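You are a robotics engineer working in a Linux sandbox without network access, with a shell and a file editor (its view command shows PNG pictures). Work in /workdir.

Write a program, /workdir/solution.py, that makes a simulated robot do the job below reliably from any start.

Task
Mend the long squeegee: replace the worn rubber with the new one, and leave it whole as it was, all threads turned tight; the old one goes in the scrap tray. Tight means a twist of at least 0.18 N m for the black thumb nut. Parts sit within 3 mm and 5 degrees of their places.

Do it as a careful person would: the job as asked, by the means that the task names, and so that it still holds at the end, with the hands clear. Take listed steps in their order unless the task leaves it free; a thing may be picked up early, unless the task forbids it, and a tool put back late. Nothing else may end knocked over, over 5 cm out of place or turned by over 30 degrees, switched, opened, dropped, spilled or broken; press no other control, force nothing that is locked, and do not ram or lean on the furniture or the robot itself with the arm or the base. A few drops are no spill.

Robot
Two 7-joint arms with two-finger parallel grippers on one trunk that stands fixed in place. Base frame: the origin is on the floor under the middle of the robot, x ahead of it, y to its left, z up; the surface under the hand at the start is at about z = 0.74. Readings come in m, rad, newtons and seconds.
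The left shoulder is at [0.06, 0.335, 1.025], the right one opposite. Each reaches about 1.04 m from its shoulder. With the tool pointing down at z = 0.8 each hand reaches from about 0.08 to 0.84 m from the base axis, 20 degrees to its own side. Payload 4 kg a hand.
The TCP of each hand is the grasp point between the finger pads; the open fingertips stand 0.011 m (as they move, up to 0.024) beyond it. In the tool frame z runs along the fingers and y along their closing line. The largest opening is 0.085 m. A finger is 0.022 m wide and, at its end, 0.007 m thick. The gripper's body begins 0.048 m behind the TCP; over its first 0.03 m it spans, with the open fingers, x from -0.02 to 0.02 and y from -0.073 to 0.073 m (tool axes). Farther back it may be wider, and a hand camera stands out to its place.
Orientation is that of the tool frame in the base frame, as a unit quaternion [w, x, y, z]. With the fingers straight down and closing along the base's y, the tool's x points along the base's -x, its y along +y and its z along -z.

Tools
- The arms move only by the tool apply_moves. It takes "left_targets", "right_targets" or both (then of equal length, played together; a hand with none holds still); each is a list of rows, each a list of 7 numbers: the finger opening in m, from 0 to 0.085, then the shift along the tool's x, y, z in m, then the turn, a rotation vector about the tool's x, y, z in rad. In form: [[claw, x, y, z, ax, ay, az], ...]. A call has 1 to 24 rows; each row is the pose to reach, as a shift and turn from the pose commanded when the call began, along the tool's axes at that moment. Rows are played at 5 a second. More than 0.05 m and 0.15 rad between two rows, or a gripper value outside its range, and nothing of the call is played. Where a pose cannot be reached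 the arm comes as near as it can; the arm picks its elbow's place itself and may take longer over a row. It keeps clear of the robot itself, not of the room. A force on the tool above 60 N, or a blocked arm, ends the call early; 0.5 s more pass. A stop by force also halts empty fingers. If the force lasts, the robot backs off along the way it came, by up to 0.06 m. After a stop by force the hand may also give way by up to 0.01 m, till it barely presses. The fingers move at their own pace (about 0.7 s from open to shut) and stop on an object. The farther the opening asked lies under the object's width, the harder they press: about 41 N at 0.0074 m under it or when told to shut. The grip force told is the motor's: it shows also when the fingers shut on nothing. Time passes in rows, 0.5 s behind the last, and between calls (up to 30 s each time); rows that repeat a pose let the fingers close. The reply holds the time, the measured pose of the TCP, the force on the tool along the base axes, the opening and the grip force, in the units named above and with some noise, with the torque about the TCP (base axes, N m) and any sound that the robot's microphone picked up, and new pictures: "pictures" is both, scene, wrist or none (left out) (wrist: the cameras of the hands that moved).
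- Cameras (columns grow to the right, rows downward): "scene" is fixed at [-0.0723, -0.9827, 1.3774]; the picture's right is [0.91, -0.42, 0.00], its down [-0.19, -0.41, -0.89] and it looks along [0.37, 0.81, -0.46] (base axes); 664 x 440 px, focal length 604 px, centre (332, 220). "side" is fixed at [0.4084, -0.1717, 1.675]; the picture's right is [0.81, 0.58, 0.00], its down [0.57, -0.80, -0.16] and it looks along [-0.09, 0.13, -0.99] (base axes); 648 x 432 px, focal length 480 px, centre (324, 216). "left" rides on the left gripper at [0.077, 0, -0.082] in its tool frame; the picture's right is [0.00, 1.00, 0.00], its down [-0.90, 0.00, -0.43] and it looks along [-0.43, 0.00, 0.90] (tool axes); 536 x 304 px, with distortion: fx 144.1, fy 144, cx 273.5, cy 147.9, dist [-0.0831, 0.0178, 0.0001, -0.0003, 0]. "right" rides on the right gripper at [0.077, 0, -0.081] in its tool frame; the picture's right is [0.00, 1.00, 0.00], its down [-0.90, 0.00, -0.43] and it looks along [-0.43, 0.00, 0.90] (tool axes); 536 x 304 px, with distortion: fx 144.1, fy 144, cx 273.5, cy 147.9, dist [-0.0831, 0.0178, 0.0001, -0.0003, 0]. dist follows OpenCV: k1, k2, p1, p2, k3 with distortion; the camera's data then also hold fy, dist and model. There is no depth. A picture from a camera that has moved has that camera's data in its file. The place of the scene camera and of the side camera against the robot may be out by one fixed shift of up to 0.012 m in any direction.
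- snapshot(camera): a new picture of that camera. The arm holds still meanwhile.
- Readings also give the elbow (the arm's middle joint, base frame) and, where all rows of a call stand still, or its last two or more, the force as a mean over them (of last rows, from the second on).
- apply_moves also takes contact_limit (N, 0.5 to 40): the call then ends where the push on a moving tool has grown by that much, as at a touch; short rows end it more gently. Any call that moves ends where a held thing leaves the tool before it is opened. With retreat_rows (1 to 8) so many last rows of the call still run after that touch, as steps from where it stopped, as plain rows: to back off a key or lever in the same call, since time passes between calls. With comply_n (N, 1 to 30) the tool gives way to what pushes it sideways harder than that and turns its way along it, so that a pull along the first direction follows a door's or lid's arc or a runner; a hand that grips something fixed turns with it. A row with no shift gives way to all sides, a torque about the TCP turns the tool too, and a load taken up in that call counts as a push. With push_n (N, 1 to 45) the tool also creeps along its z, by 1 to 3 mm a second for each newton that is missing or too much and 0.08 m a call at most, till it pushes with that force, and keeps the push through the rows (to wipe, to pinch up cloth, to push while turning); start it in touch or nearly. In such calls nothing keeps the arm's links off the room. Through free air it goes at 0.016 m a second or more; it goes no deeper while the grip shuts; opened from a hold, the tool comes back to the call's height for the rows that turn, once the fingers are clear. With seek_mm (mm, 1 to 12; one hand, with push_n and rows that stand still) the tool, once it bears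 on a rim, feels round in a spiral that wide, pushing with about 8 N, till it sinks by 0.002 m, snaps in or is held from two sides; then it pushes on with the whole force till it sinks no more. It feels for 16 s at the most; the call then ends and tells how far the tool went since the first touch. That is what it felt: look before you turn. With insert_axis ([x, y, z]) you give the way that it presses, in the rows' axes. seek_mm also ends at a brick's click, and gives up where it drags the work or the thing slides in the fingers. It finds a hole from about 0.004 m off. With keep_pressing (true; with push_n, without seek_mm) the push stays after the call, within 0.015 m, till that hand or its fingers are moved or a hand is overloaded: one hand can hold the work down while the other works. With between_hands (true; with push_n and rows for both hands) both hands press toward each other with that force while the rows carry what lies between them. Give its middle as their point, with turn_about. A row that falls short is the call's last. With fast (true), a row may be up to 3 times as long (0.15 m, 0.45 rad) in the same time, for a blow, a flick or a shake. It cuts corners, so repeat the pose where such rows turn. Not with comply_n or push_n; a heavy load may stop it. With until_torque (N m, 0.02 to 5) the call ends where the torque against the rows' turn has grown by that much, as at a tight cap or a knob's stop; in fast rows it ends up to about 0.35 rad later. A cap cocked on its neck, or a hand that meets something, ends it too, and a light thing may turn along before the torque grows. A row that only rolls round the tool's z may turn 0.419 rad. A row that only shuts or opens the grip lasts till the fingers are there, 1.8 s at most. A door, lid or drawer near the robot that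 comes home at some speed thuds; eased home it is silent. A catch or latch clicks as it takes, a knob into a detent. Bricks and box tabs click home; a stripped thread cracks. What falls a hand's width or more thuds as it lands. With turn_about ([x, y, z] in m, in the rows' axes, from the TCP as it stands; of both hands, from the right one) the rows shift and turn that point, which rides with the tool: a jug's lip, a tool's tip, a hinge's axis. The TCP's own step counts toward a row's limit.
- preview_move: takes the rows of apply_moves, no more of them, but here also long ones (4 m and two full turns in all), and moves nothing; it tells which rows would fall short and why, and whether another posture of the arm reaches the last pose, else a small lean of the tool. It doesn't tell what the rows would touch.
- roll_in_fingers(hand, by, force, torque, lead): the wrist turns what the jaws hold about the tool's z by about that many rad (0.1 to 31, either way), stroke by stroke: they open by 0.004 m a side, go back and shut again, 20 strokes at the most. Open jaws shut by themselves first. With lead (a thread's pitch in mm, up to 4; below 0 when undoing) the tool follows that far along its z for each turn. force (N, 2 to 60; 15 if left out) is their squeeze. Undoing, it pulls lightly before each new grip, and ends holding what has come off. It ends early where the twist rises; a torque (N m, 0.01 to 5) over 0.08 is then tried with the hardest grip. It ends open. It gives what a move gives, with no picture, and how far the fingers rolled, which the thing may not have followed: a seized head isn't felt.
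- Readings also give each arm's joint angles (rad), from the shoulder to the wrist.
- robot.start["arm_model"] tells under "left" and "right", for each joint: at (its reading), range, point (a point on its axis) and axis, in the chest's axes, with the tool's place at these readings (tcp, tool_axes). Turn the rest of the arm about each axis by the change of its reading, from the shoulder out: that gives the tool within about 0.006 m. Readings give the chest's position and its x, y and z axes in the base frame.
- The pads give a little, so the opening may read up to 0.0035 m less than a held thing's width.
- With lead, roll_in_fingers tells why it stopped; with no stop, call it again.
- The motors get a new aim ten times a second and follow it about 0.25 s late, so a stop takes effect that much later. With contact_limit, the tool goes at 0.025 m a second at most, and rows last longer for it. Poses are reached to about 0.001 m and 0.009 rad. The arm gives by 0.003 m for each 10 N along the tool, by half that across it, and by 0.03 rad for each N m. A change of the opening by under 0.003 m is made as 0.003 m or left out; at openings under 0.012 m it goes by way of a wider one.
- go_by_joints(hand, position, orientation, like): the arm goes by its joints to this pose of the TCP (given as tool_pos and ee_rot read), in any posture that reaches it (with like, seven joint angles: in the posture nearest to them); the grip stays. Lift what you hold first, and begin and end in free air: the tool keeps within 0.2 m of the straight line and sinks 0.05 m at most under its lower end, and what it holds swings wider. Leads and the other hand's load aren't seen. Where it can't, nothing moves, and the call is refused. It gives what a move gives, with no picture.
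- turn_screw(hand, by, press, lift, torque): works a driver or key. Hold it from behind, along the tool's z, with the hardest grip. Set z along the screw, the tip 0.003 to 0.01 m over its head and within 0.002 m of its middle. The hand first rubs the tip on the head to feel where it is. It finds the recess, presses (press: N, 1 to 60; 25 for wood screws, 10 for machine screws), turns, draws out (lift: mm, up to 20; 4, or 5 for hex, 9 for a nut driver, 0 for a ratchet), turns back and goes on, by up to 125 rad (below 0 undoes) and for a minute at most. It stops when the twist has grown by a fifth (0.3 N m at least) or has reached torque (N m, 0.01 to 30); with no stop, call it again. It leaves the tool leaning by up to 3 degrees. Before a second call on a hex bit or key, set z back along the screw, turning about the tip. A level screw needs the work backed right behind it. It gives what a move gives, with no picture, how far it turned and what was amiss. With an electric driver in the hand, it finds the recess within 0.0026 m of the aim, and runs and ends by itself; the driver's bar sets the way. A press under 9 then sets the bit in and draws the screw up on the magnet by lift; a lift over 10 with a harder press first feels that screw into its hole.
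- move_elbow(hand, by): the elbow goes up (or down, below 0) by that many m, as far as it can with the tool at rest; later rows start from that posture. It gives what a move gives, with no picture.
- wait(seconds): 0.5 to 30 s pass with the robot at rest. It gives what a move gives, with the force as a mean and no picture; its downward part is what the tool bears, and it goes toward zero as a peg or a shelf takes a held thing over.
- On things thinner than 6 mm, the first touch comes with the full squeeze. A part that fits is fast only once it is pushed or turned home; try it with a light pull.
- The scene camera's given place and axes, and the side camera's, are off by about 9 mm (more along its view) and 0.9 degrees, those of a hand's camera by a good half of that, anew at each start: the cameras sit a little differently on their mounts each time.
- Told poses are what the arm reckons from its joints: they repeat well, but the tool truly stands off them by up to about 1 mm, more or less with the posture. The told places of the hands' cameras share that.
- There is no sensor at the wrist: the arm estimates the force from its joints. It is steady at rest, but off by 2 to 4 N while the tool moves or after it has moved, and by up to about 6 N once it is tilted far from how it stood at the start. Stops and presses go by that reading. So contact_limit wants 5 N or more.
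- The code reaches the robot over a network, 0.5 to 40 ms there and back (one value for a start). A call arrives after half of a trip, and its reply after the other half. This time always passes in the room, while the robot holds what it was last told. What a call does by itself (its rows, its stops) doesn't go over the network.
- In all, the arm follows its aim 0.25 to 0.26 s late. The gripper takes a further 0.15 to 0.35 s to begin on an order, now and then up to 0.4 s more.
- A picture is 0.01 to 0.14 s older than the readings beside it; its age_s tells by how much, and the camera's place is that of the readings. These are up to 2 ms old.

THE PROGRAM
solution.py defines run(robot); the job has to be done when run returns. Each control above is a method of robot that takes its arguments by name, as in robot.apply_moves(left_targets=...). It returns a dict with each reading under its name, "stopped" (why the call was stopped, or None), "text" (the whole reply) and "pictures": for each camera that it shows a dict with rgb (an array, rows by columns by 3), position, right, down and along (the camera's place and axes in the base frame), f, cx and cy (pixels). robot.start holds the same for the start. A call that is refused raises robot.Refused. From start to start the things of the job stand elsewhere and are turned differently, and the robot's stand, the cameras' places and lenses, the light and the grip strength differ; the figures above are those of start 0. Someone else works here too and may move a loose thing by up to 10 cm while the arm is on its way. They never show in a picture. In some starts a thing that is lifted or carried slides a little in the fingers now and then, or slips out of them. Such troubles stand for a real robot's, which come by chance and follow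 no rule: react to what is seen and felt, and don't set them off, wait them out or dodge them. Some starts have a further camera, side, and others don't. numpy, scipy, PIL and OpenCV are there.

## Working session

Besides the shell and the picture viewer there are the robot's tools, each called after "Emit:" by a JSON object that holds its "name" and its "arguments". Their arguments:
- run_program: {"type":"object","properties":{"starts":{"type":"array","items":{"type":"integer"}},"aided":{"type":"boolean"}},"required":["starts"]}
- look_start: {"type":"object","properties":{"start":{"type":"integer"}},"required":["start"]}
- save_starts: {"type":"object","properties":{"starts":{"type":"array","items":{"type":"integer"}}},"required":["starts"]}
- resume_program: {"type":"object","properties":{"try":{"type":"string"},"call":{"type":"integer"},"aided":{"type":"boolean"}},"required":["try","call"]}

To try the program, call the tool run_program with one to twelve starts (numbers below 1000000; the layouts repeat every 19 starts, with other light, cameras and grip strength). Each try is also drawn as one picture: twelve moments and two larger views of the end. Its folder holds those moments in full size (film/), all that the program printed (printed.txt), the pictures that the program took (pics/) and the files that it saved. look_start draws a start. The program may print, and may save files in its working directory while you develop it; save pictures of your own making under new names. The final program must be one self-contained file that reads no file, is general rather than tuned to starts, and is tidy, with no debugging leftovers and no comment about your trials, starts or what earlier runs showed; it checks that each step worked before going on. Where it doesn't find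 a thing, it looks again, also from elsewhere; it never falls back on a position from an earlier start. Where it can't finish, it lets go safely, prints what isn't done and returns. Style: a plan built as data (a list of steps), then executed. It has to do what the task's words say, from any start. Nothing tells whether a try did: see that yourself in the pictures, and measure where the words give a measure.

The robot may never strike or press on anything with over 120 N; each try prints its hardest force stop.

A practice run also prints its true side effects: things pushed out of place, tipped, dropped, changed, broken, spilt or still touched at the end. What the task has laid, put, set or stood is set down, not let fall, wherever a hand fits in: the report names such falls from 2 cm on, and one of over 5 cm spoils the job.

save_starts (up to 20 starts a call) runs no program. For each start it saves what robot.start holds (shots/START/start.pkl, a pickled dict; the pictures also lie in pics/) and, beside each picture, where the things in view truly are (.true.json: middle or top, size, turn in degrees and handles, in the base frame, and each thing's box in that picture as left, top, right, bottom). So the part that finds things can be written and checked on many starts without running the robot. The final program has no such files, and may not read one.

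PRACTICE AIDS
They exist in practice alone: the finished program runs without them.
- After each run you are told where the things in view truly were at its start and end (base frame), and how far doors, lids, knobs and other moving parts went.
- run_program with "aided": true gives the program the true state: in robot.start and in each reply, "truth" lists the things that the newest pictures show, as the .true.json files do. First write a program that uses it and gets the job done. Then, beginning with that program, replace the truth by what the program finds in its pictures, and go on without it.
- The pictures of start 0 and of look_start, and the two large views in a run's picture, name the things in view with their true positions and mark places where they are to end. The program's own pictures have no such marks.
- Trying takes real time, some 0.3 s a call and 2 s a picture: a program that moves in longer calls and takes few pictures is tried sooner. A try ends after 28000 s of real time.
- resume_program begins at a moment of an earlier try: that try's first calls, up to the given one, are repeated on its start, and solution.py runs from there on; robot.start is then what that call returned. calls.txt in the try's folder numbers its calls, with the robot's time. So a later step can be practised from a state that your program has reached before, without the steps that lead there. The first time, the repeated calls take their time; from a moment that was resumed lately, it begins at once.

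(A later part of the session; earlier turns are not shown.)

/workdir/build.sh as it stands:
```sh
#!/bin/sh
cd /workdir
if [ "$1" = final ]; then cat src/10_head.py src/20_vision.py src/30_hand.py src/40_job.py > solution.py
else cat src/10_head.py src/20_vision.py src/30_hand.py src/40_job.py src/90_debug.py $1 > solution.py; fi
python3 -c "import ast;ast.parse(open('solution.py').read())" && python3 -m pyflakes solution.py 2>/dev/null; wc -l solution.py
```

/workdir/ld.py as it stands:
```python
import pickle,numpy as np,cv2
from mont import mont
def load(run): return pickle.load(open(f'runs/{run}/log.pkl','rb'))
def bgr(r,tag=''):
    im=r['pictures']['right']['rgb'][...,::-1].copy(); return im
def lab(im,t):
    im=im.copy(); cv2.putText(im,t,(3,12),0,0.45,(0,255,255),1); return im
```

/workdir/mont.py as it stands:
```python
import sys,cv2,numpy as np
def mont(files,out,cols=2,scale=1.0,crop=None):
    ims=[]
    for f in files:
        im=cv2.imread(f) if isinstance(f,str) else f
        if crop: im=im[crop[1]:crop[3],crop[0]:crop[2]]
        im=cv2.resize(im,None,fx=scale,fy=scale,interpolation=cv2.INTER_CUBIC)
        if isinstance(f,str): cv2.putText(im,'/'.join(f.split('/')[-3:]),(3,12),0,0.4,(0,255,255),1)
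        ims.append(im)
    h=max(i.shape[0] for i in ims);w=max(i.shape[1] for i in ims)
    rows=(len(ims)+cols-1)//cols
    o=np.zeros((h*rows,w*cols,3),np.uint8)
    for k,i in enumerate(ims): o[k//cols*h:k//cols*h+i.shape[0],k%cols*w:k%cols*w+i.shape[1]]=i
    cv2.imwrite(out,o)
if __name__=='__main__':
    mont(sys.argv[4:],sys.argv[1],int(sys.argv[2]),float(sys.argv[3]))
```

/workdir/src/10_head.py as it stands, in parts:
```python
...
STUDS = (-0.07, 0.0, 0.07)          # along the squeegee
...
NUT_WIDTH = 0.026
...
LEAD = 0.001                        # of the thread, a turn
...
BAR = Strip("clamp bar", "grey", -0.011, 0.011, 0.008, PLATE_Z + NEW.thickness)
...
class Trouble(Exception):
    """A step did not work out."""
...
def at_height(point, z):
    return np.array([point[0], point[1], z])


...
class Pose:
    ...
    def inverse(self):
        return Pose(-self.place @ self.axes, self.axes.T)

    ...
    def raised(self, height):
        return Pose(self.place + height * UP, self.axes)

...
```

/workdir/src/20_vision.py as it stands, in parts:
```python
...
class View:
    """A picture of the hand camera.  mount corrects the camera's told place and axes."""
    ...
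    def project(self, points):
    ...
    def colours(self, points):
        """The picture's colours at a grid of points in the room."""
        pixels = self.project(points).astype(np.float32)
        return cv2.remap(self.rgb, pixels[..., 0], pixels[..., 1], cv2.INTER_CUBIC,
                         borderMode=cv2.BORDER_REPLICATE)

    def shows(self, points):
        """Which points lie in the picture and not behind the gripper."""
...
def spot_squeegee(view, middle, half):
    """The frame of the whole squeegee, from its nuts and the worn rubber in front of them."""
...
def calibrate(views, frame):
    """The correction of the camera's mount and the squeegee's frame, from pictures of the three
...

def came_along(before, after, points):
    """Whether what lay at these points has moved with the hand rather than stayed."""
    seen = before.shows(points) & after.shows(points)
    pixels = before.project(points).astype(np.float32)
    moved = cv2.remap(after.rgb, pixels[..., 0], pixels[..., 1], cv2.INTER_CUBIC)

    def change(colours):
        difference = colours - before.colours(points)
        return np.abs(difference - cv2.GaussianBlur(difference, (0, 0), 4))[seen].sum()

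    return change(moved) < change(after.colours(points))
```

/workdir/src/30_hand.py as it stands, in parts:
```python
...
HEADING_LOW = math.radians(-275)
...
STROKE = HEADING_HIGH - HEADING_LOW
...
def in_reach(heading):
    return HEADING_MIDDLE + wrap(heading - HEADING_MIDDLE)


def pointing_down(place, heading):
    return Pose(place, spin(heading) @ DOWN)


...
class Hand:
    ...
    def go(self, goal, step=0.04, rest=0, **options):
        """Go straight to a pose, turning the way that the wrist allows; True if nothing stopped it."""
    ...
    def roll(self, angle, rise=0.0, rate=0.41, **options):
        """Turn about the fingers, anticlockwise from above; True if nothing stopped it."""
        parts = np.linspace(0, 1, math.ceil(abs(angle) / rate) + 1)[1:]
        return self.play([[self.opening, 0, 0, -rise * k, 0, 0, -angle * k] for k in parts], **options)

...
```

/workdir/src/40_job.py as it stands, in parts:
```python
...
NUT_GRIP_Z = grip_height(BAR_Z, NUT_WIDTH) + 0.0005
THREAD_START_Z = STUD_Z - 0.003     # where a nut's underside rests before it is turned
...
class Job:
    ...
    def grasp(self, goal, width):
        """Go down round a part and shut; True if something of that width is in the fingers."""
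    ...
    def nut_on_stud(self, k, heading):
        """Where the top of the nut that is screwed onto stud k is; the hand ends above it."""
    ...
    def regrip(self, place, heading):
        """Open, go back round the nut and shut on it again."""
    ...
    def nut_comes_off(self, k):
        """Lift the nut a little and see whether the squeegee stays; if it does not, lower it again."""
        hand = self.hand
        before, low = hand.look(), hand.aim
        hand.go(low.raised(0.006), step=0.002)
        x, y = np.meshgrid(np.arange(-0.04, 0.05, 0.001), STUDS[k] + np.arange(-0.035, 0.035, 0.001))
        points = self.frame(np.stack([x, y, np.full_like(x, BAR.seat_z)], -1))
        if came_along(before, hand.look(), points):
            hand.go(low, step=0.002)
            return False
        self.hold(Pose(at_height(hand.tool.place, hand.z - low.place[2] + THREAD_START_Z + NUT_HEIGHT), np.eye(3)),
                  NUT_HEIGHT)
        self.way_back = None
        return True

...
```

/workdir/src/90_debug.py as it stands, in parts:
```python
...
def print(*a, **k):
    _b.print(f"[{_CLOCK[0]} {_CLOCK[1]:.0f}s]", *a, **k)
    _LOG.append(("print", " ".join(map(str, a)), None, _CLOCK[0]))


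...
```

Emit:
{"name": "run_program", "arguments": {"starts": [2,3,16]}}

```text
start 2: the program ran to its end; ended at 515 s after 262 calls; force stops 0; side effects: none; picture: runs/009_start2/film.png
truly, at the start (base frame, m): new rubber middle [0.358, 0.095, 0.744], turned 2.0 degrees; clamp bar middle [0.43, -0.11, 0.775], turned -90.0 degrees; black thumb nut middle [0.43, -0.04, 0.786], turned -90.0 degrees; black thumb nut middle [0.43, -0.11, 0.786], turned -90.0 degrees; black thumb nut middle [0.43, -0.18, 0.786], turned -90.0 degrees; worn rubber middle [0.419, -0.11, 0.766], turned -90.0 degrees; scrap top [0.267, -0.195, 0.744], turned -94.0 degrees; green bundle middle [0.415, -0.45, 0.748], turned 0.0 degrees; long squeegee middle [0.463, -0.11, 0.768], turned -90.0 degrees; yellow mesh panel middle [0.465, 0.263, 0.75], turned 0.0 degrees; orange bundle middle [0.415, -0.525, 0.748], turned 0.0 degrees; red frame clip middle [0.324, 0.265, 0.748], turned -90.0 degrees; squeegee leaflet middle [0.706, -0.136, 0.873], turned -86.0 degrees; red frame clip middle [0.256, 0.265, 0.748], turned -90.0 degrees; red frame clip middle [0.324, 0.325, 0.748], turned -90.0 degrees; white sample box left back ear middle [0.503, -0.607, 0.741], turned to 0.0 degrees (shut 90.0, open 0.0)
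truly, at the end (base frame, m): new rubber middle [0.358, 0.095, 0.744], turned 2.0 degrees; clamp bar middle [0.429, -0.11, 0.775], turned -90.0 degrees; black thumb nut middle [0.429, -0.04, 0.786], turned -90.0 degrees; black thumb nut middle [0.424, -0.124, 0.791], turned 172.0 degrees; black thumb nut middle [0.351, -0.218, 0.747], turned -124.0 degrees; worn rubber middle [0.418, -0.11, 0.766], turned -90.0 degrees; scrap top [0.267, -0.195, 0.744], turned -94.0 degrees; long squeegee middle [0.462, -0.11, 0.768], turned -90.0 degrees; corner pin middle [0.285, 0.463, 0.76], turned -90.0 degrees; corner pin middle [0.285, 0.419, 0.76], turned -90.0 degrees; scrap tray middle [0.267, -0.195, 0.752], turned -94.0 degrees; long frame bar middle [0.457, 0.64, 0.75], turned 0.0 degrees; squeegee leaflet middle [0.706, -0.136, 0.873], turned -86.0 degrees; short frame bar middle [0.307, 0.7, 0.75], turned -90.0 degrees; red frame clip middle [0.324, 0.325, 0.748], turned -90.0 degrees; long frame bar middle [0.457, 0.692, 0.75], turned 0.0 degrees
truly, parts that move: white sample box left back ear turns from 90 (shut) to 0 (open) degrees: 0 at the start, 0 to 0 on the way, 0 at the end; white sample box left side turns from 90 (shut) to 0 (open) degrees: 0 at the start, 0 to 0 on the way, 0 at the end
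 done: lay nut 1 aside
[260 513s] Could not unscrew nut 2: the nut does not come off.
[260 513s] Not done: unscrew nut 2; lay nut 2 aside; unscrew nut 3; lay nut 3 aside; take off the clamp bar; put the worn rubber in the scrap tray; fit the new rubber; put back the clamp bar; set nut 3 on its stud; screw nut 3 tight; set nut 2 on its stud; screw nut 2 tight; set nut 1 on its stud; screw nut 1 tight; check that nut 3 is still tight; check that nut 2 is still tight; check that nut 1 is still tight; look the work over; take the hand clear
.................................................................................................................................................................................................................................................................................................................................................................................................................................................................................................................................................................................................................................................................................................................................................................................................................................................................................................................................................................................................................................................................................................................................................................................................................................................................................................................................................................................................................................................................................................................................................................................................................................................................................................................................................................................................................................................................................................................................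...........................................
['Could not unscrew nut 2: the nut does not come off.']

start 3: the program ran to its end; ended at 479 s after 241 calls; force stops 0; side effects: none; picture: runs/009_start3/film.png
truly, at the start (base frame, m): new rubber middle [0.376, 0.055, 0.744], turned -121.0 degrees; clamp bar middle [0.48, -0.11, 0.775], turned -90.0 degrees; black thumb nut middle [0.48, -0.04, 0.786], turned -90.0 degrees; black thumb nut middle [0.48, -0.11, 0.786], turned -90.0 degrees; black thumb nut middle [0.48, -0.18, 0.786], turned -90.0 degrees; worn rubber middle [0.469, -0.11, 0.766], turned -90.0 degrees; scrap top [0.355, -0.244, 0.744], turned -94.0 degrees; green bundle middle [0.465, -0.45, 0.748], turned 0.0 degrees; scrap tray middle [0.355, -0.244, 0.752], turned -94.0 degrees; orange bundle middle [0.465, -0.525, 0.748], turned 0.0 degrees; red frame clip middle [0.374, 0.265, 0.748], turned -90.0 degrees; yellow mesh panel middle [0.515, 0.263, 0.75], turned 0.0 degrees; red frame clip middle [0.306, 0.265, 0.748], turned -90.0 degrees; long squeegee middle [0.513, -0.11, 0.768], turned -90.0 degrees; red frame clip middle [0.374, 0.325, 0.748], turned -90.0 degrees; white sample box left front ear middle [0.378, -0.607, 0.741], turned to -0.0 degrees (shut 90.0, open 0.0)
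truly, at the end (base frame, m): new rubber middle [0.376, 0.055, 0.744], turned -121.0 degrees; clamp bar middle [0.48, -0.11, 0.775], turned -90.0 degrees; black thumb nut middle [0.48, -0.04, 0.786], turned -90.0 degrees; black thumb nut middle [0.48, -0.11, 0.792], turned 42.0 degrees; black thumb nut middle [0.465, -0.275, 0.747], turned -126.0 degrees; worn rubber middle [0.469, -0.11, 0.766], turned -90.0 degrees; scrap top [0.355, -0.244, 0.744], turned -94.0 degrees; long squeegee middle [0.513, -0.11, 0.768], turned -90.0 degrees; corner pin middle [0.335, 0.463, 0.76], turned -90.0 degrees; corner pin middle [0.335, 0.419, 0.76], turned -90.0 degrees; scrap tray middle [0.355, -0.244, 0.752], turned -94.0 degrees; squeegee leaflet middle [0.756, -0.095, 0.873], turned -99.0 degrees; short frame bar middle [0.357, 0.7, 0.75], turned -90.0 degrees; short frame bar middle [0.305, 0.7, 0.75], turned -90.0 degrees; long frame bar middle [0.507, 0.64, 0.75], turned 0.0 degrees; red frame clip middle [0.374, 0.325, 0.748], turned -90.0 degrees
truly, parts that move: white sample box left front ear turns from 90 (shut) to 0 (open) degrees: -0 at the start, -0 to -0 on the way, -0 at the end
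 done: lay nut 1 aside
[239 477s] Could not unscrew nut 2: the nut does not come off.
[239 477s] Not done: unscrew nut 2; lay nut 2 aside; unscrew nut 3; lay nut 3 aside; take off the clamp bar; put the worn rubber in the scrap tray; fit the new rubber; put back the clamp bar; set nut 3 on its stud; screw nut 3 tight; set nut 2 on its stud; screw nut 2 tight; set nut 1 on its stud; screw nut 1 tight; check that nut 3 is still tight; check that nut 2 is still tight; check that nut 1 is still tight; look the work over; take the hand clear
.................................................................................................................................................................................................................................................................................................................................................................................................................................................................................................................................................................................................................................................................................................................................................................................................................................................................................................................................................................................................................................................................................................................................................................................................................................................................................................................................................................................................................................................................................................................................................................................................................................................................................................................................................................................................................................................................................................................................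...........................................
['Could not unscrew nut 2: the nut does not come off.']

start 16: the program ran to its end; ended at 477 s after 238 calls; force stops 0; side effects: none; picture: runs/009_start16/film.png
truly, at the start (base frame, m): new rubber middle [0.453, 0.161, 0.744], turned 166.0 degrees; clamp bar middle [0.48, -0.06, 0.775], turned -90.0 degrees; black thumb nut middle [0.48, 0.01, 0.786], turned -90.0 degrees; black thumb nut middle [0.48, -0.06, 0.786], turned -90.0 degrees; black thumb nut middle [0.48, -0.13, 0.786], turned -90.0 degrees; worn rubber middle [0.469, -0.06, 0.766], turned -90.0 degrees; scrap top [0.336, -0.141, 0.744], turned -102.0 degrees; green bundle middle [0.465, -0.4, 0.748], turned 0.0 degrees; orange bundle middle [0.465, -0.475, 0.748], turned 0.0 degrees; yellow mesh panel middle [0.515, 0.313, 0.75], turned 0.0 degrees; long squeegee middle [0.513, -0.06, 0.768], turned -90.0 degrees; squeegee leaflet middle [0.733, -0.027, 0.873], turned -97.0 degrees; red frame clip middle [0.374, 0.315, 0.748], turned -90.0 degrees; white sample box left back ear middle [0.553, -0.557, 0.741], turned to 0.0 degrees (shut 90.0, open 0.0); white sample box left side middle [0.466, -0.557, 0.741], turned to 0.0 degrees (shut 90.0, open 0.0); scrap tray middle [0.336, -0.141, 0.752], turned -102.0 degrees
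truly, at the end (base frame, m): new rubber middle [0.453, 0.161, 0.744], turned 166.0 degrees; clamp bar middle [0.48, -0.06, 0.775], turned -90.0 degrees; black thumb nut middle [0.48, 0.01, 0.786], turned -90.0 degrees; black thumb nut middle [0.48, -0.06, 0.792], turned 94.0 degrees; black thumb nut middle [0.467, -0.225, 0.747], turned -124.0 degrees; worn rubber middle [0.469, -0.061, 0.766], turned -90.0 degrees; scrap top [0.336, -0.141, 0.744], turned -102.0 degrees; long squeegee middle [0.513, -0.06, 0.768], turned -90.0 degrees; corner pin middle [0.335, 0.513, 0.76], turned -90.0 degrees; corner pin middle [0.335, 0.469, 0.76], turned -90.0 degrees; scrap tray middle [0.336, -0.141, 0.752], turned -102.0 degrees; squeegee leaflet middle [0.733, -0.027, 0.873], turned -97.0 degrees; red frame clip middle [0.374, 0.375, 0.748], turned -90.0 degrees; red frame clip middle [0.306, 0.375, 0.748], turned -90.0 degrees; red frame clip middle [0.374, 0.315, 0.748], turned -90.0 degrees; red frame clip middle [0.306, 0.315, 0.748], turned -90.0 degrees
truly, parts that move: white sample box left back ear turns from 90 (shut) to 0 (open) degrees: 0 at the start, 0 to 0 on the way, 0 at the end; white sample box left side turns from 90 (shut) to 0 (open) degrees: 0 at the start, 0 to 0 on the way, 0 at the end; white sample box left lid wing turns from 90 (shut) to 0 (open) degrees: 0 at the start, 0 to 0 on the way, 0 at the end; white sample box left front ear turns from 90 (shut) to 0 (open) degrees: -0 at the start, -0 to -0 on the way, -0 at the end
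 done: lay nut 1 aside
[236 474s] Could not unscrew nut 2: the nut does not come off.
[236 474s] Not done: unscrew nut 2; lay nut 2 aside; unscrew nut 3; lay nut 3 aside; take off the clamp bar; put the worn rubber in the scrap tray; fit the new rubber; put back the clamp bar; set nut 3 on its stud; screw nut 3 tight; set nut 2 on its stud; screw nut 2 tight; set nut 1 on its stud; screw nut 1 tight; check that nut 3 is still tight; check that nut 2 is still tight; check that nut 1 is still tight; look the work over; take the hand clear
.................................................................................................................................................................................................................................................................................................................................................................................................................................................................................................................................................................................................................................................................................................................................................................................................................................................................................................................................................................................................................................................................................................................................................................................................................................................................................................................................................................................................................................................................................................................................................................................................................................................................................................................................................................................................................................................................................................................................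...........................................
['Could not unscrew nut 2: the nut does not come off.']
```

```bash
cd /workdir && cat > lg.py <<'EOF'
import pickle,numpy as np,cv2,math,glob,time
from mont import mont
from ld import lab
exec(''.join(open(f'/workdir/src/{n}.py').read() for n in ('10_head','20_vision','30_hand','40_job')))
np.set_printoptions(precision=4,suppress=True,linewidth=200)
def load(run): return pickle.load(open(f'/workdir/runs/{run}/log.pkl','rb'))
def tool(r): return Pose(r['right_tool_pos'],Rotation.from_quat(np.roll(r['right_ee_rot'],-1)).as_matrix())
def rgb(r,c='right'): return cv2.imdecode(np.frombuffer(r['pictures'][c]['rgb'],np.uint8),1)
def mk(r,mount=np.zeros(6)): return View({**r['pictures']['right'],'rgb':rgb(r)},tool(r),r['right_width'],mount)
def pics(L,name=None): return [(n,r) for k,kw,r,n in L if r and r['pictures'] and (name is None or name in r['stack'])]
def call(L,n): return [r for k,kw,r,m in L if r and m==n][0]
def cal(L):
    p=pics(L,'find_squeegee'); v=mk(p[-8][1]); f=spot_squeegee(v,v.tool.place,0.3)
    return calibrate([mk(r) for n,r in p[-7:]],f)
def P(p,c=(0,0)):
    if p is None: return 'None'
    e=Rotation.from_matrix(p.axes).as_euler('zxy',degrees=True)
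    return '(%.1f %.1f z%.1f yaw%.2f tx%.1f ty%.1f)'%((p.place[0]-c[0])*1e3,(p.place[1]-c[1])*1e3,p.place[2]*1e3,*e)
def show(L,ns,cols=3,scale=1.0,crop=None,out='v/a.png'):
    ims=[]
    for n in ns:
        r=call(L,n); im=rgb(r)[...,::-1]
        if crop: im=im[crop[1]:crop[3],crop[0]:crop[2]]
        im=cv2.resize(im,None,fx=scale,fy=scale,interpolation=cv2.INTER_CUBIC)
        ims.append(lab(im,f"{n} {[s for s in r['stack'] if s not in ('play','look')][:2]}"))
    mont(ims,out,cols)
def trace(L,a,b):
    for k,kw,r,n in L:
        if a<=n<=b:
            if k=='print': print('      #',kw[:200]); continue
            t=tool(r); st=[s for s in r['stack'] if s not in('play','go','go_to_height')][:2]
            print(n,round(r['clock']),'/'.join(st),np.round(t.place*1e3,1),'h%.1f'%math.degrees(in_reach(t.yaw)),'F',r['right_force'],'T',r['right_ft_torque'][2],'w',r['right_width'],'PIC' if r['pictures'] else '',(r['stopped'] or '')[:60])
EOF
python3 - <<'EOF'
from lg import *
L=load('009_start16'); m,f=cal(L); print(m,P(f))
p=pics(L,'nut_comes_off'); print([n for n,r in p])
trace(L,p[0][0]-5,p[1][0]+1); trace(L,p[2][0]-1,p[5][0]+2)
show(L,[n for n,r in p[:6]],2,1.6,(100,30,450,260))
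EOF
grep -v '^\.\.\.' runs/009_start2/printed.txt | cut -c1-250 | head -20
```

```text
[ 0.0011  0.0029 -0.0087 -0.0028 -0.0065 -0.0119] (479.2 -59.5 z0.0 yaw0.02 tx0.0 ty0.0)
[81, 83, 143, 145, 152, 154, 161, 163, 170, 172, 179, 181, 188, 190, 197, 199, 206, 208, 215, 217, 224, 226, 233, 235]
76 154 set_fingers/regrip [ 479.4 -130.1  809.8] h40.1 F [-0.4, -1.8, 0.1] T 0.08 w 0.0373  
77 158 roll/regrip [ 479.6 -129.7  809.2] h-275.3 F [0.3, -2.0, 0.3] T 0.0 w 0.0373  
78 160 regrip/unscrew [ 479.4 -129.7  809.3] h-275.0 F [-0.5, -1.6, -0.1] T 0.02 w 0.0373  
79 161 set_fingers/regrip [ 479.  -129.8  809.4] h-275.0 F [-1.2, -0.8, 1.3] T 0.02 w 0.0256  
80 165 roll/unscrew [ 479.8 -130.3  810.2] h40.2 F [-2.7, -2.2, 1.9] T 0.03 w 0.0252  
81 166 look/nut_comes_off [ 479.3 -130.1  810.2] h40.2 F [-2.5, -2.2, 2.1] T 0.04 w 0.0252 PIC 
82 168 nut_comes_off/unscrew [ 479.5 -130.2  816.5] h40.2 F [-1.1, -2.9, -0.9] T -0.1 w 0.0252  
83 168 look/nut_comes_off [ 479.2 -130.1  816.1] h40.2 F [-1.3, -2.9, -0.9] T -0.1 w 0.0252 PIC 
      # done: unscrew nut 1
84 169 rise/lay_nut_aside [ 479.1 -130.2  823.3] h40.2 F [-3.0, -0.9, -0.6] T -0.12 w 0.0252  
142 297 roll/unscrew [479.7 -60.6 810.2] h39.9 F [-1.0, -1.5, -0.3] T 0.02 w 0.0256  
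143 298 look/nut_comes_off [479.3 -60.5 810. ] h39.7 F [-0.4, -2.1, -0.8] T 0.04 w 0.0256 PIC 
144 300 nut_comes_off/unscrew [479.  -60.5 816.6] h39.7 F [-2.0, -1.7, 0.0] T -0.1 w 0.0256  
145 300 look/nut_comes_off [478.9 -60.5 816.1] h39.7 F [-2.0, -1.6, 0.0] T -0.11 w 0.0256 PIC 
146 302 nut_comes_off/unscrew [479.1 -60.6 810. ] h40.2 F [-1.8, -2.6, 0.7] T 0.1 w 0.0256  
147 303 set_fingers/regrip [479.1 -60.6 810.1] h40.2 F [-1.3, -1.6, 0.6] T 0.08 w 0.0373  
148 308 roll/regrip [479.4 -59.7 810.6] h-275.3 F [-1.5, -1.9, 0.6] T -0.03 w 0.0373  
149 309 regrip/unscrew [478.9 -60.3 808.9] h-274.9 F [-0.9, -2.5, 0.2] T 0.01 w 0.0373  
150 310 set_fingers/regrip [478.8 -60.3 808.9] h-274.9 F [-1.4, -2.3, 0.0] T -0.02 w 0.0256  
151 315 roll/unscrew [479.5 -60.3 809.8] h40.0 F [-2.4, -1.9, 0.8] T -0.03 w 0.0256  
152 315 look/nut_comes_off [479.3 -60.2 809.9] h39.9 F [-1.7, -2.7, 0.6] T -0.04 w 0.0256 PIC 
153 317 nut_comes_off/unscrew [479.2 -59.7 816.8] h39.9 F [-2.4, -1.1, 1.8] T -0.14 w 0.0256  
154 318 look/nut_comes_off [479.  -59.8 816.5] h39.9 F [-2.4, -1.1, 1.8] T -0.15 w 0.0256 PIC 
155 319 nut_comes_off/unscrew [479.2 -60.  811.9] h39.9 F [-0.8, -2.3, 5.5] T 0.14 w 0.0256  
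156 320 set_fingers/regrip [479.  -60.  811.7] h39.9 F [-1.5, -0.6, 0.8] T 0.09 w 0.0373  
[5 26s] done: get the arms ready
[25 55s] done: find the squeegee
[29 65s] done: find the new rubber
[32 68s] done: find the scrap tray
[102 208s] done: unscrew nut 1
[111 220s] done: lay nut 1 aside
[260 513s] Could not unscrew nut 2: the nut does not come off.
[260 513s] Not done: unscrew nut 2; lay nut 2 aside; unscrew nut 3; lay nut 3 aside; take off the clamp bar; put the worn rubber in the scrap tray; fit the new rubber; put back the clamp bar; set nut 3 on its stud; screw nut 3 tight; set nut 2 on its
['Could not unscrew nut 2: the nut does not come off.']
```

View /workdir/v/a.png

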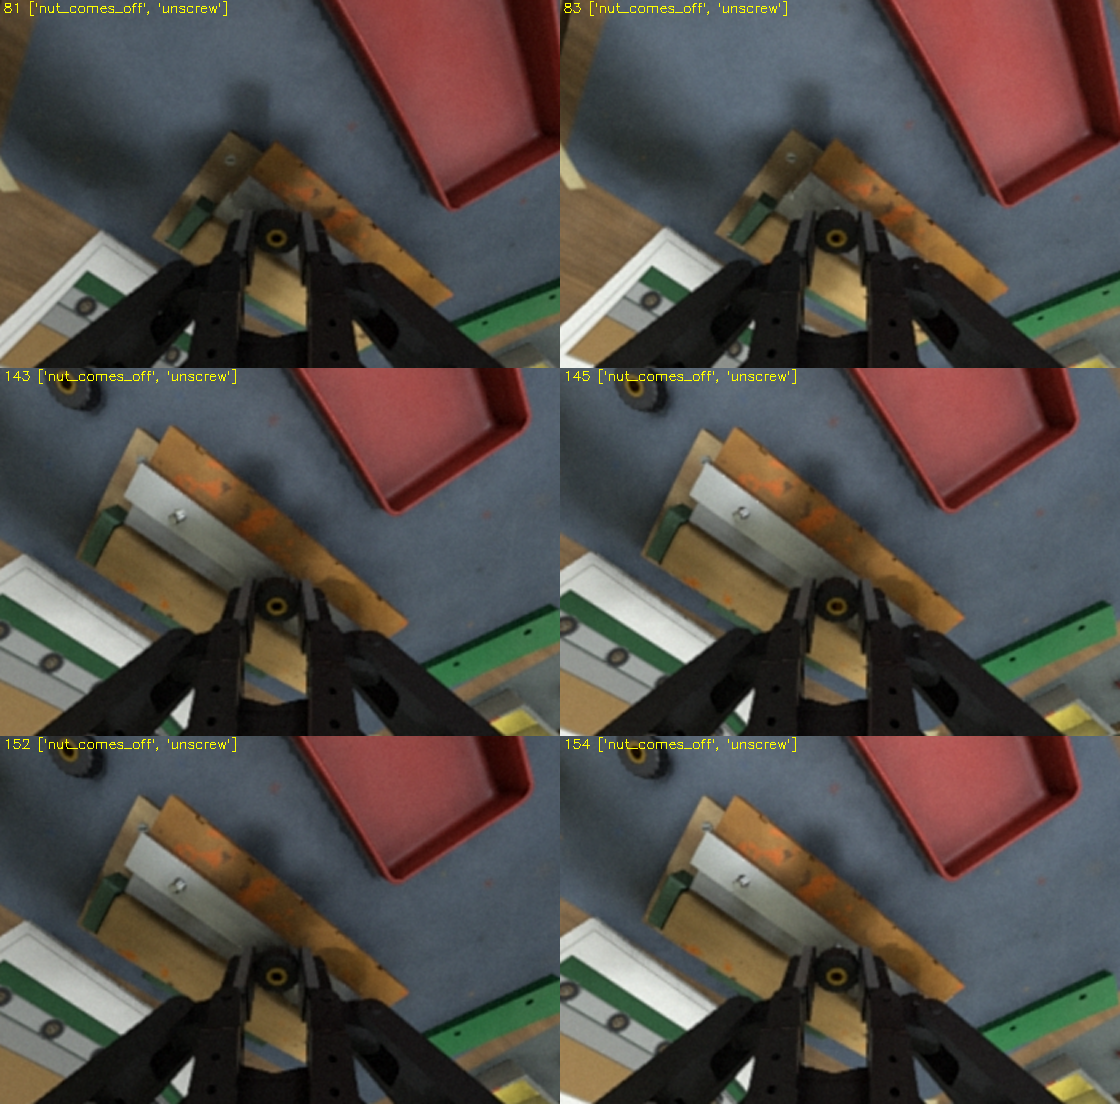

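```bash
cd /workdir && python3 - <<'EOF'
s=open('src/20_vision.py').read()
a=s.index("def came_along")
s=s[:a]+'''def came_along(before, after, points):
    """Whether what lay at a grid of points has moved with the hand rather than stayed."""
    seen = cv2.erode((before.shows(points) & after.shows(points)).astype(np.float32), np.ones((7, 7)))[..., None]
    pixels = before.project(points).astype(np.float32)

    def change(colours):
        difference = (colours - before.colours(points)) * seen
        shading = cv2.blur(difference, (13, 13)) / np.maximum(cv2.blur(seen, (13, 13))[..., None], 0.01)
        return (((difference - shading) * seen) ** 2).sum()

    return change(cv2.remap(after.rgb, pixels[..., 0], pixels[..., 1], cv2.INTER_CUBIC)) < change(after.colours(points))
'''
open('src/20_vision.py','w').write(s)
j=open('src/40_job.py').read()
j=j.replace("np.meshgrid(np.arange(-0.04, 0.05, 0.001), STUDS[k] + np.arange(-0.035, 0.035, 0.001))","np.meshgrid(np.arange(-0.044, -0.02, 0.001), STUDS[k] + np.arange(-0.045, 0.045, 0.001))")
open('src/40_job.py','w').write(j)
EOF
cat > t11.py <<'EOF'
import sys
from lg import *
src=open('src/20_vision.py').read(); a=src.index("def came_along")
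exec(src[a:].replace("    return change(cv2.remap(after.rgb, pixels[..., 0], pixels[..., 1], cv2.INTER_CUBIC)) < change(after.colours(points))","    return round(float(change(cv2.remap(after.rgb, pixels[..., 0], pixels[..., 1], cv2.INTER_CUBIC)) / change(after.colours(points))),2)"))
for run in sys.argv[1:]:
    L=load(run); m,f=cal(L); p=pics(L,'nut_comes_off'); out=[]
    for (n,a),(_,b) in zip(p[::2],p[1::2]):
        A,B=mk(a,m),mk(b,m); yk=round(f.inverse()(A.tool.place)[1]/0.07)*0.07
        x,y=np.meshgrid(np.arange(-0.044, -0.02, 0.001), yk + np.arange(-0.045, 0.045, 0.001))
        out.append((n,came_along(A,B,f(np.stack([x,y,np.full_like(x,BAR.seat_z)],-1))),round(b['right_force'][2]-a['right_force'][2],1)))
    print(run,P(f),out)
EOF
python3 t11.py 009_start2 009_start3 009_start16
cat > src/91_early.py <<'EOF'
_uns = Job.unscrew
def _early(self, k):
    global THREAD_START_Z
    hand = self.hand
    top = self.nut_on_stud(k, HEADING_LOW)
    self.grasp(pointing_down(at_height(top, NUT_GRIP_Z), HEADING_LOW), NUT_WIDTH)
    rise = LEAD * STROKE / (2 * math.pi)
    for stroke in range(12):
        if stroke:
            self.regrip(at_height(top, NUT_GRIP_Z + min(stroke, 7) * rise), HEADING_LOW)
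        hand.roll(STROKE, rise)
        if stroke in (4, 5) or stroke >= 7:
            off = self.nut_comes_off(k)
            print("stroke", stroke, "off", off)
            if off and stroke < 7:
                self.held = None
                hand.go(hand.aim.raised(-0.006), step=0.002)
            elif off:
                return
    raise Trouble("no")
Job.unscrew = _early
EOF
./build.sh src/91_early.py
```

```text
009_start2 (430.5 -110.1 z0.0 yaw-0.01 tx0.0 ty0.0) [(91, 4.59, -2.1), (100, 6.02, 0.3), (167, 2.45, 0.6), (176, 1.68, -4.6), (185, 2.57, -0.1), (194, 1.72, 0.3), (203, 1.57, -0.6), (212, 3.58, 3.0), (221, 1.86, -2.9), (230, 2.75, 0.4), (239, 2.23, 1.1), (248, 3.33, 0.7), (257, 1.67, -5.4)]
009_start3 (479.6 -109.9 z0.0 yaw-0.08 tx0.0 ty0.0) [(85, 5.55, -0.9), (146, 2.37, -1.9), (155, 1.68, 0.5), (164, 2.03, -2.2), (173, 1.63, -0.1), (182, 3.27, 0.2), (191, 1.79, 0.4), (200, 2.86, -2.1), (209, 2.63, -3.2), (218, 2.3, -0.4), (227, 2.06, -0.4), (236, 2.83, 0.9)]
009_start16 (479.2 -59.5 z0.0 yaw0.02 tx0.0 ty0.0) [(81, 3.8, -3.0), (143, 1.76, 0.8), (152, 2.24, 1.2), (161, 1.72, 0.8), (170, 2.88, 0.9), (179, 1.87, 0.4), (188, 1.89, -0.2), (197, 3.0, -1.5), (206, 1.7, 0.8), (215, 1.91, 0.6), (224, 1.09, -1.6), (233, 2.0, -0.7)]
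1298 solution.py
```

Emit:
{"name": "run_program", "arguments": {"starts": [0,5,14]}}

```text
start 0: the program ran to its end; ended at 1558 s after 1220 calls; force stops 0; side effects: none; picture: runs/010_start0/film.png
truly, at the start (base frame, m): new rubber middle [0.341, 0.087, 0.744], turned -96.0 degrees; clamp bar middle [0.48, -0.06, 0.775], turned -90.0 degrees; black thumb nut middle [0.48, 0.01, 0.786], turned -90.0 degrees; black thumb nut middle [0.48, -0.06, 0.786], turned -90.0 degrees; black thumb nut middle [0.48, -0.13, 0.786], turned -90.0 degrees; worn rubber middle [0.469, -0.06, 0.766], turned -90.0 degrees; scrap top [0.334, -0.181, 0.744], turned -93.0 degrees; long squeegee middle [0.513, -0.06, 0.768], turned -90.0 degrees; squeegee leaflet middle [0.692, -0.059, 0.873], turned -87.0 degrees; scrap tray middle [0.334, -0.181, 0.752], turned -93.0 degrees; green bundle middle [0.465, -0.4, 0.748], turned 0.0 degrees; yellow mesh panel middle [0.515, 0.313, 0.75], turned 0.0 degrees; red frame clip middle [0.374, 0.315, 0.748], turned -90.0 degrees; orange bundle middle [0.465, -0.475, 0.748], turned 0.0 degrees; red frame clip middle [0.306, 0.315, 0.748], turned -90.0 degrees; red frame clip middle [0.374, 0.375, 0.748], turned -90.0 degrees
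truly, at the end (base frame, m): new rubber middle [0.469, -0.06, 0.766], turned -90.0 degrees; clamp bar middle [0.481, -0.06, 0.775], turned -90.0 degrees; black thumb nut middle [0.481, 0.01, 0.786], turned 175.0 degrees; black thumb nut middle [0.402, -0.015, 0.747], turned -124.0 degrees; black thumb nut middle [0.465, -0.225, 0.747], turned -127.0 degrees; worn rubber middle [0.334, -0.181, 0.748], turned -93.0 degrees; scrap top [0.334, -0.181, 0.744], turned -93.0 degrees; long squeegee middle [0.513, -0.06, 0.768], turned -90.0 degrees; corner pin middle [0.335, 0.513, 0.76], turned -90.0 degrees; corner pin middle [0.335, 0.469, 0.76], turned -90.0 degrees; squeegee leaflet middle [0.692, -0.059, 0.873], turned -87.0 degrees; red frame clip middle [0.374, 0.375, 0.748], turned -90.0 degrees; red frame clip middle [0.306, 0.375, 0.748], turned -90.0 degrees; scrap tray middle [0.334, -0.181, 0.752], turned -93.0 degrees; red frame clip middle [0.374, 0.315, 0.748], turned -90.0 degrees; red frame clip middle [0.306, 0.315, 0.748], turned -90.0 degrees
truly, parts that move: white sample box left side turns from 90 (shut) to 0 (open) degrees: 0 at the start, 0 to 0 on the way, 0 at the end; white sample box left back ear turns from 90 (shut) to 0 (open) degrees: 0 at the start, 0 to 0 on the way, 0 at the end
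e T 0.03
[1196 1533s]    twist 0.12 free 0.00
[1198 1535s]    turn h -29 False T -0.09
[1207 1544s]    twist 0.02 free -0.02
[1209 1546s]    turn h -30 False T -0.06
[1218 1555s]    twist 0.09 free 0.01
[1218 1555s] Could not screw nut 3 tight: the nut does not get tight.
[1218 1555s] Not done: screw nut 3 tight; set nut 2 on its stud; screw nut 2 tight; set nut 1 on its stud; screw nut 1 tight; check that nut 3 is still tight; check that nut 2 is still tight; check that nut 1 is still tight; look the work over; take the hand clear
......................................................................................................................................................................................................................................................................................................................................................................................................................................................................................................................................................................................................................................................................................................................................................................................................................................................................................................................................................................................................................................................................................................................................................................................................................................................................................................................................................................................................................................................................................................................................................................................................................................................................................................................................................................................................................................................................................................................................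......................................
['Could not screw nut 3 tight: the nut does not get tight.']

start 5: the program ran to its end; ended at 1611 s after 1238 calls; force stops 0; side effects: none; picture: runs/010_start5/film.png
truly, at the start (base frame, m): new rubber middle [0.381, 0.149, 0.744], turned 96.0 degrees; clamp bar middle [0.48, -0.06, 0.775], turned -90.0 degrees; black thumb nut middle [0.48, 0.01, 0.786], turned -90.0 degrees; black thumb nut middle [0.48, -0.06, 0.786], turned -90.0 degrees; black thumb nut middle [0.48, -0.13, 0.786], turned -90.0 degrees; worn rubber middle [0.469, -0.06, 0.766], turned -90.0 degrees; scrap top [0.359, -0.159, 0.744], turned -84.0 degrees; red frame clip middle [0.374, 0.315, 0.748], turned -90.0 degrees; green bundle middle [0.465, -0.4, 0.748], turned 0.0 degrees; yellow mesh panel middle [0.515, 0.313, 0.75], turned 0.0 degrees; red frame clip middle [0.306, 0.315, 0.748], turned -90.0 degrees; scrap tray middle [0.359, -0.159, 0.752], turned -84.0 degrees; red frame clip middle [0.374, 0.375, 0.748], turned -90.0 degrees; long squeegee middle [0.513, -0.06, 0.768], turned -90.0 degrees; orange bundle middle [0.465, -0.475, 0.748], turned 0.0 degrees; red frame clip middle [0.306, 0.375, 0.748], turned -90.0 degrees
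truly, at the end (base frame, m): new rubber middle [0.47, -0.06, 0.766], turned -90.0 degrees; clamp bar middle [0.48, -0.061, 0.775], turned -90.0 degrees; black thumb nut middle [0.481, 0.01, 0.786], turned 179.0 degrees; black thumb nut middle [0.399, 0.009, 0.747], turned -114.0 degrees; black thumb nut middle [0.466, -0.225, 0.747], turned -112.0 degrees; worn rubber middle [0.359, -0.16, 0.748], turned -84.0 degrees; scrap top [0.359, -0.159, 0.744], turned -84.0 degrees; long squeegee middle [0.513, -0.06, 0.768], turned -90.0 degrees; corner pin middle [0.335, 0.513, 0.76], turned -90.0 degrees; corner pin middle [0.335, 0.469, 0.76], turned -90.0 degrees; red frame clip middle [0.374, 0.375, 0.748], turned -90.0 degrees; squeegee leaflet middle [0.737, -0.031, 0.873], turned -82.0 degrees; scrap tray middle [0.359, -0.159, 0.752], turned -84.0 degrees; red frame clip middle [0.306, 0.375, 0.748], turned -90.0 degrees; red frame clip middle [0.374, 0.315, 0.748], turned -90.0 degrees; red frame clip middle [0.306, 0.315, 0.748], turned -90.0 degrees
alse T 0.02
[1214 1586s]    twist 0.05 free 0.07
[1216 1588s]    turn h -25 False T 0.05
[1225 1597s]    twist 0.11 free 0.05
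[1227 1599s]    turn h -25 False T 0.02
[1236 1608s]    twist 0.06 free 0.07
[1236 1608s] Could not screw nut 3 tight: the nut does not get tight.
[1236 1608s] Not done: screw nut 3 tight; set nut 2 on its stud; screw nut 2 tight; set nut 1 on its stud; screw nut 1 tight; check that nut 3 is still tight; check that nut 2 is still tight; check that nut 1 is still tight; look the work over; take the hand clear
............................................................................................................................................................................................................................................................................................................................................................................................................................................................................................................................................................................................................................................................................................................................................................................................................................................................................................................................................................................................................................................................................................................................................................................................................................................................................................................................................................................................................................................................................................................................................................................................................................................................................................................................................................................................................................................................................................................................................................................
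['Could not screw nut 3 tight: the nut does not get tight.']

start 14: the program ran to its end; ended at 1633 s after 1272 calls; force stops 0; side effects: none; picture: runs/010_start14/film.png
truly, at the start (base frame, m): new rubber middle [0.327, 0.255, 0.744], turned -97.0 degrees; clamp bar middle [0.43, 0.09, 0.775], turned -90.0 degrees; black thumb nut middle [0.43, 0.16, 0.786], turned -90.0 degrees; black thumb nut middle [0.43, 0.09, 0.786], turned -90.0 degrees; black thumb nut middle [0.43, 0.02, 0.786], turned -90.0 degrees; worn rubber middle [0.419, 0.09, 0.766], turned -90.0 degrees; scrap top [0.289, -0.034, 0.744], turned -102.0 degrees; yellow mesh panel middle [0.465, 0.463, 0.75], turned 0.0 degrees; red frame clip middle [0.324, 0.465, 0.748], turned -90.0 degrees; red frame clip middle [0.324, 0.525, 0.748], turned -90.0 degrees; scrap tray middle [0.289, -0.034, 0.752], turned -102.0 degrees; red frame clip middle [0.256, 0.465, 0.748], turned -90.0 degrees; long squeegee middle [0.463, 0.09, 0.768], turned -90.0 degrees; red frame clip middle [0.256, 0.525, 0.748], turned -90.0 degrees; green bundle middle [0.415, -0.25, 0.748], turned 0.0 degrees; corner pin middle [0.285, 0.619, 0.76], turned -90.0 degrees
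truly, at the end (base frame, m): new rubber middle [0.419, 0.09, 0.766], turned -90.0 degrees; clamp bar middle [0.431, 0.09, 0.775], turned -90.0 degrees; black thumb nut middle [0.431, 0.16, 0.786], turned -179.0 degrees; black thumb nut middle [0.352, 0.117, 0.747], turned -125.0 degrees; black thumb nut middle [0.414, -0.075, 0.747], turned -124.0 degrees; worn rubber middle [0.29, -0.034, 0.748], turned -102.0 degrees; scrap top [0.289, -0.033, 0.744], turned -102.0 degrees; long squeegee middle [0.463, 0.09, 0.768], turned -90.0 degrees; red frame clip middle [0.324, 0.525, 0.748], turned -90.0 degrees; red frame clip middle [0.324, 0.465, 0.748], turned -90.0 degrees; corner pin middle [0.285, 0.619, 0.76], turned -90.0 degrees; red frame clip middle [0.256, 0.525, 0.748], turned -90.0 degrees; red frame clip middle [0.256, 0.465, 0.748], turned -90.0 degrees; yellow mesh panel middle [0.465, 0.463, 0.75], turned 0.0 degrees; corner pin middle [0.285, 0.663, 0.76], turned -90.0 degrees; squeegee leaflet middle [0.713, 0.13, 0.873], turned -103.0 degrees
-0.49
[1248 1608s]    twist 0.07 free -0.43
[1250 1610s]    turn h -23 False T -0.31
[1259 1619s]    twist -0.01 free -0.27
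[1261 1621s]    turn h -24 False T -0.04
[1270 1631s]    twist 0.15 free -0.11
[1270 1631s] Could not screw nut 3 tight: the nut does not get tight.
[1270 1631s] Not done: screw nut 3 tight; set nut 2 on its stud; screw nut 2 tight; set nut 1 on its stud; screw nut 1 tight; check that nut 3 is still tight; check that nut 2 is still tight; check that nut 1 is still tight; look the work over; take the hand clear
............................................................................................................................................................................................................................................................................................................................................................................................................................................................................................................................................................................................................................................................................................................................................................................................................................................................................................................................................................................................................................................................................................................................................................................................................................................................................................................................................................................................................................................................................................................................................................................................................................................................................................................................................................................................................................................................................................................................................................................
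['Could not screw nut 3 tight: the nut does not get tight.']
```

```bash
cd /workdir && grep -v '^\.\.\.' runs/010_start0/printed.txt | cut -c1-150 | head -110; python3 t11.py 010_start0 010_start5 010_start14
```

```text
[5 9s] done: get the arms ready
[25 38s] done: find the squeegee
[29 48s] done: find the new rubber
[32 51s] done: find the scrap tray
[69 130s] stroke 4 off False
[78 146s] stroke 5 off False
[91 175s] stroke 7 off True
[91 175s] done: unscrew nut 1
[100 188s] done: lay nut 1 aside
[143 272s] stroke 4 off False
[152 289s] stroke 5 off False
[165 317s] stroke 7 off True
[165 317s] done: unscrew nut 2
[174 330s] done: lay nut 2 aside
[217 416s] stroke 4 off False
[226 432s] stroke 5 off False
[239 461s] stroke 7 off True
[239 461s] done: unscrew nut 3
[247 473s] done: lay nut 3 aside
[264 495s] done: take off the clamp bar
[284 520s] done: put the worn rubber in the scrap tray
[324 570s] done: fit the new rubber
[345 593s] done: put back the clamp bar
[376 626s] nut 2 rests -0.0003 [-0.8 -0.2  9.3]
[376 626s] done: set nut 3 on its stud
[377 635s] stroke 0 True z 0.8090 0.8074 T 0.15
[382 652s] stroke 1 True z 0.8077 0.8067 T 0.01
[387 666s] stroke 2 True z 0.8073 0.8066 T 0.05
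[392 679s] stroke 3 True z 0.8069 0.8058 T -0.04
[397 692s] stroke 4 True z 0.8054 0.8048 T 0.12
[402 705s] stroke 5 True z 0.8052 0.8045 T 0.02
[407 714s]    turn h 10 True T 0.04
[416 724s]    twist -0.04 free 0.09
[418 727s]    turn h -20 True T -0.07
[419 729s]    turn h -50 True T -0.05
[420 730s]    turn h -80 True T 0.02
[421 732s]    turn h -110 True T -0.02
[422 734s]    turn h -140 True T 0.04
[423 736s]    turn h -170 True T -0.03
[424 738s]    turn h -200 True T 0.08
[425 739s]    turn h -230 True T 0.2
[434 749s]    twist 0.06 free 0.06
[436 752s]    turn h -255 False T -0.09
[445 761s]    twist -0.10 free -0.01
[450 770s]    turn h 36 False T -0.12
[459 779s]    twist -0.04 free 0.07
[461 782s]    turn h 32 False T -0.08
[470 790s]    twist -0.07 free 0.08
[472 793s]    turn h 30 False T -0.25
[481 802s]    twist -0.05 free -0.01
[483 804s]    turn h 27 False T -0.19
[492 813s]    twist -0.10 free -0.04
[494 816s]    turn h 12 False T -0.17
[503 825s]    twist -0.06 free 0.01
[505 827s]    turn h 10 False T -0.31
[514 836s]    twist -0.06 free -0.01
[516 838s]    turn h 7 False T -0.3
[525 848s]    twist -0.02 free -0.02
[527 850s]    turn h 6 False T -0.17
[536 859s]    twist -0.14 free 0.00
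[538 861s]    turn h 4 False T -0.22
[547 870s]    twist -0.08 free 0.07
[549 872s]    turn h 3 False T -0.2
[558 882s]    twist -0.06 free 0.03
[560 884s]    turn h 0 False T -0.25
[569 893s]    twist -0.01 free 0.01
[571 895s]    turn h -1 False T -0.17
[580 904s]    twist -0.04 free 0.05
[582 906s]    turn h -3 False T -0.17
[591 916s]    twist -0.10 free 0.13
[593 917s]    turn h -4 False T -0.33
[602 927s]    twist -0.15 free 0.09
[604 928s]    turn h -5 False T -0.09
[613 938s]    twist -0.06 free 0.06
[615 940s]    turn h -6 False T -0.25
[624 949s]    twist -0.11 free 0.08
[626 951s]    turn h -7 False T -0.3
[635 960s]    twist -0.11 free 0.03
[637 962s]    turn h -8 False T -0.15
[646 971s]    twist -0.03 free 0.03
[648 974s]    turn h -10 False T -0.19
[657 983s]    twist -0.02 free -0.02
[659 985s]    turn h -11 False T -0.14
[668 994s]    twist -0.01 free -0.01
[670 996s]    turn h -12 False T -0.29
[679 1005s]    twist -0.11 free 0.03
[681 1007s]    turn h -14 False T -0.25
[690 1016s]    twist -0.11 free 0.06
[692 1018s]    turn h -15 False T -0.22
[701 1028s]    twist -0.02 free -0.06
[703 1030s]    turn h -16 False T -0.35
[712 1039s]    twist -0.09 free 0.00
[714 1041s]    turn h -17 False T -0.17
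[723 1050s]    twist -0.01 free 0.08
[725 1052s]    turn h -18 False T -0.16
[734 1062s]    twist -0.02 free 0.09
[736 1064s]    turn h -19 False T -0.01
[745 1073s]    twist -0.02 free 0.08
[747 1075s]    turn h -21 False T 0.2
[756 1084s]    twist 0.01 free 0.05
[758 1086s]    turn h -21 False T 0.06
[767 1095s]    twist 0.05 free 0.11
[769 1097s]    turn h -21 False T 0.18
[778 1106s]    twist 0.08 free 0.11
[780 1108s]    turn h -21 False T 0.07
[789 1117s]    twist 0.06 free 0.07
[791 1119s]    turn h -22 False T -0.02
[800 1128s]    twist 0.06 free 0.00
[802 1131s]    turn h -22 False T -0.01
[811 1140s]    twist 0.06 free -0.04
010_start0 (478.9 -59.5 z0.0 yaw0.02 tx0.0 ty0.0) [(66, 0.14, -7.8), (75, 0.17, -7.7), (89, 4.65, -0.4), (140, 0.12, -5.0), (149, 0.17, -7.2), (163, 3.41, -3.2), (214, 0.19, -2.8), (223, 0.2, -7.3), (237, 4.55, 1.8)]
010_start5 (480.0 -58.8 z0.0 yaw0.19 tx0.0 ty0.0) [(68, 0.14, -8.9), (77, 0.5, -9.2), (91, 2.42, -1.1), (137, 0.39, -8.3), (146, 0.17, -9.3), (160, 2.18, -1.1), (211, 0.27, -7.2), (220, 0.24, -6.4), (234, 4.71, -0.2)]
010_start14 (430.2 90.3 z0.0 yaw-0.05 tx0.0 ty0.0) [(71, 0.13, -6.4), (80, 0.11, -7.2), (94, 5.99, 2.5), (150, 0.07, -5.0), (159, 0.07, -5.6), (173, 3.83, 0.9), (228, 0.14, -7.0), (237, 0.2, -3.4), (251, 8.62, 0.5)]
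```

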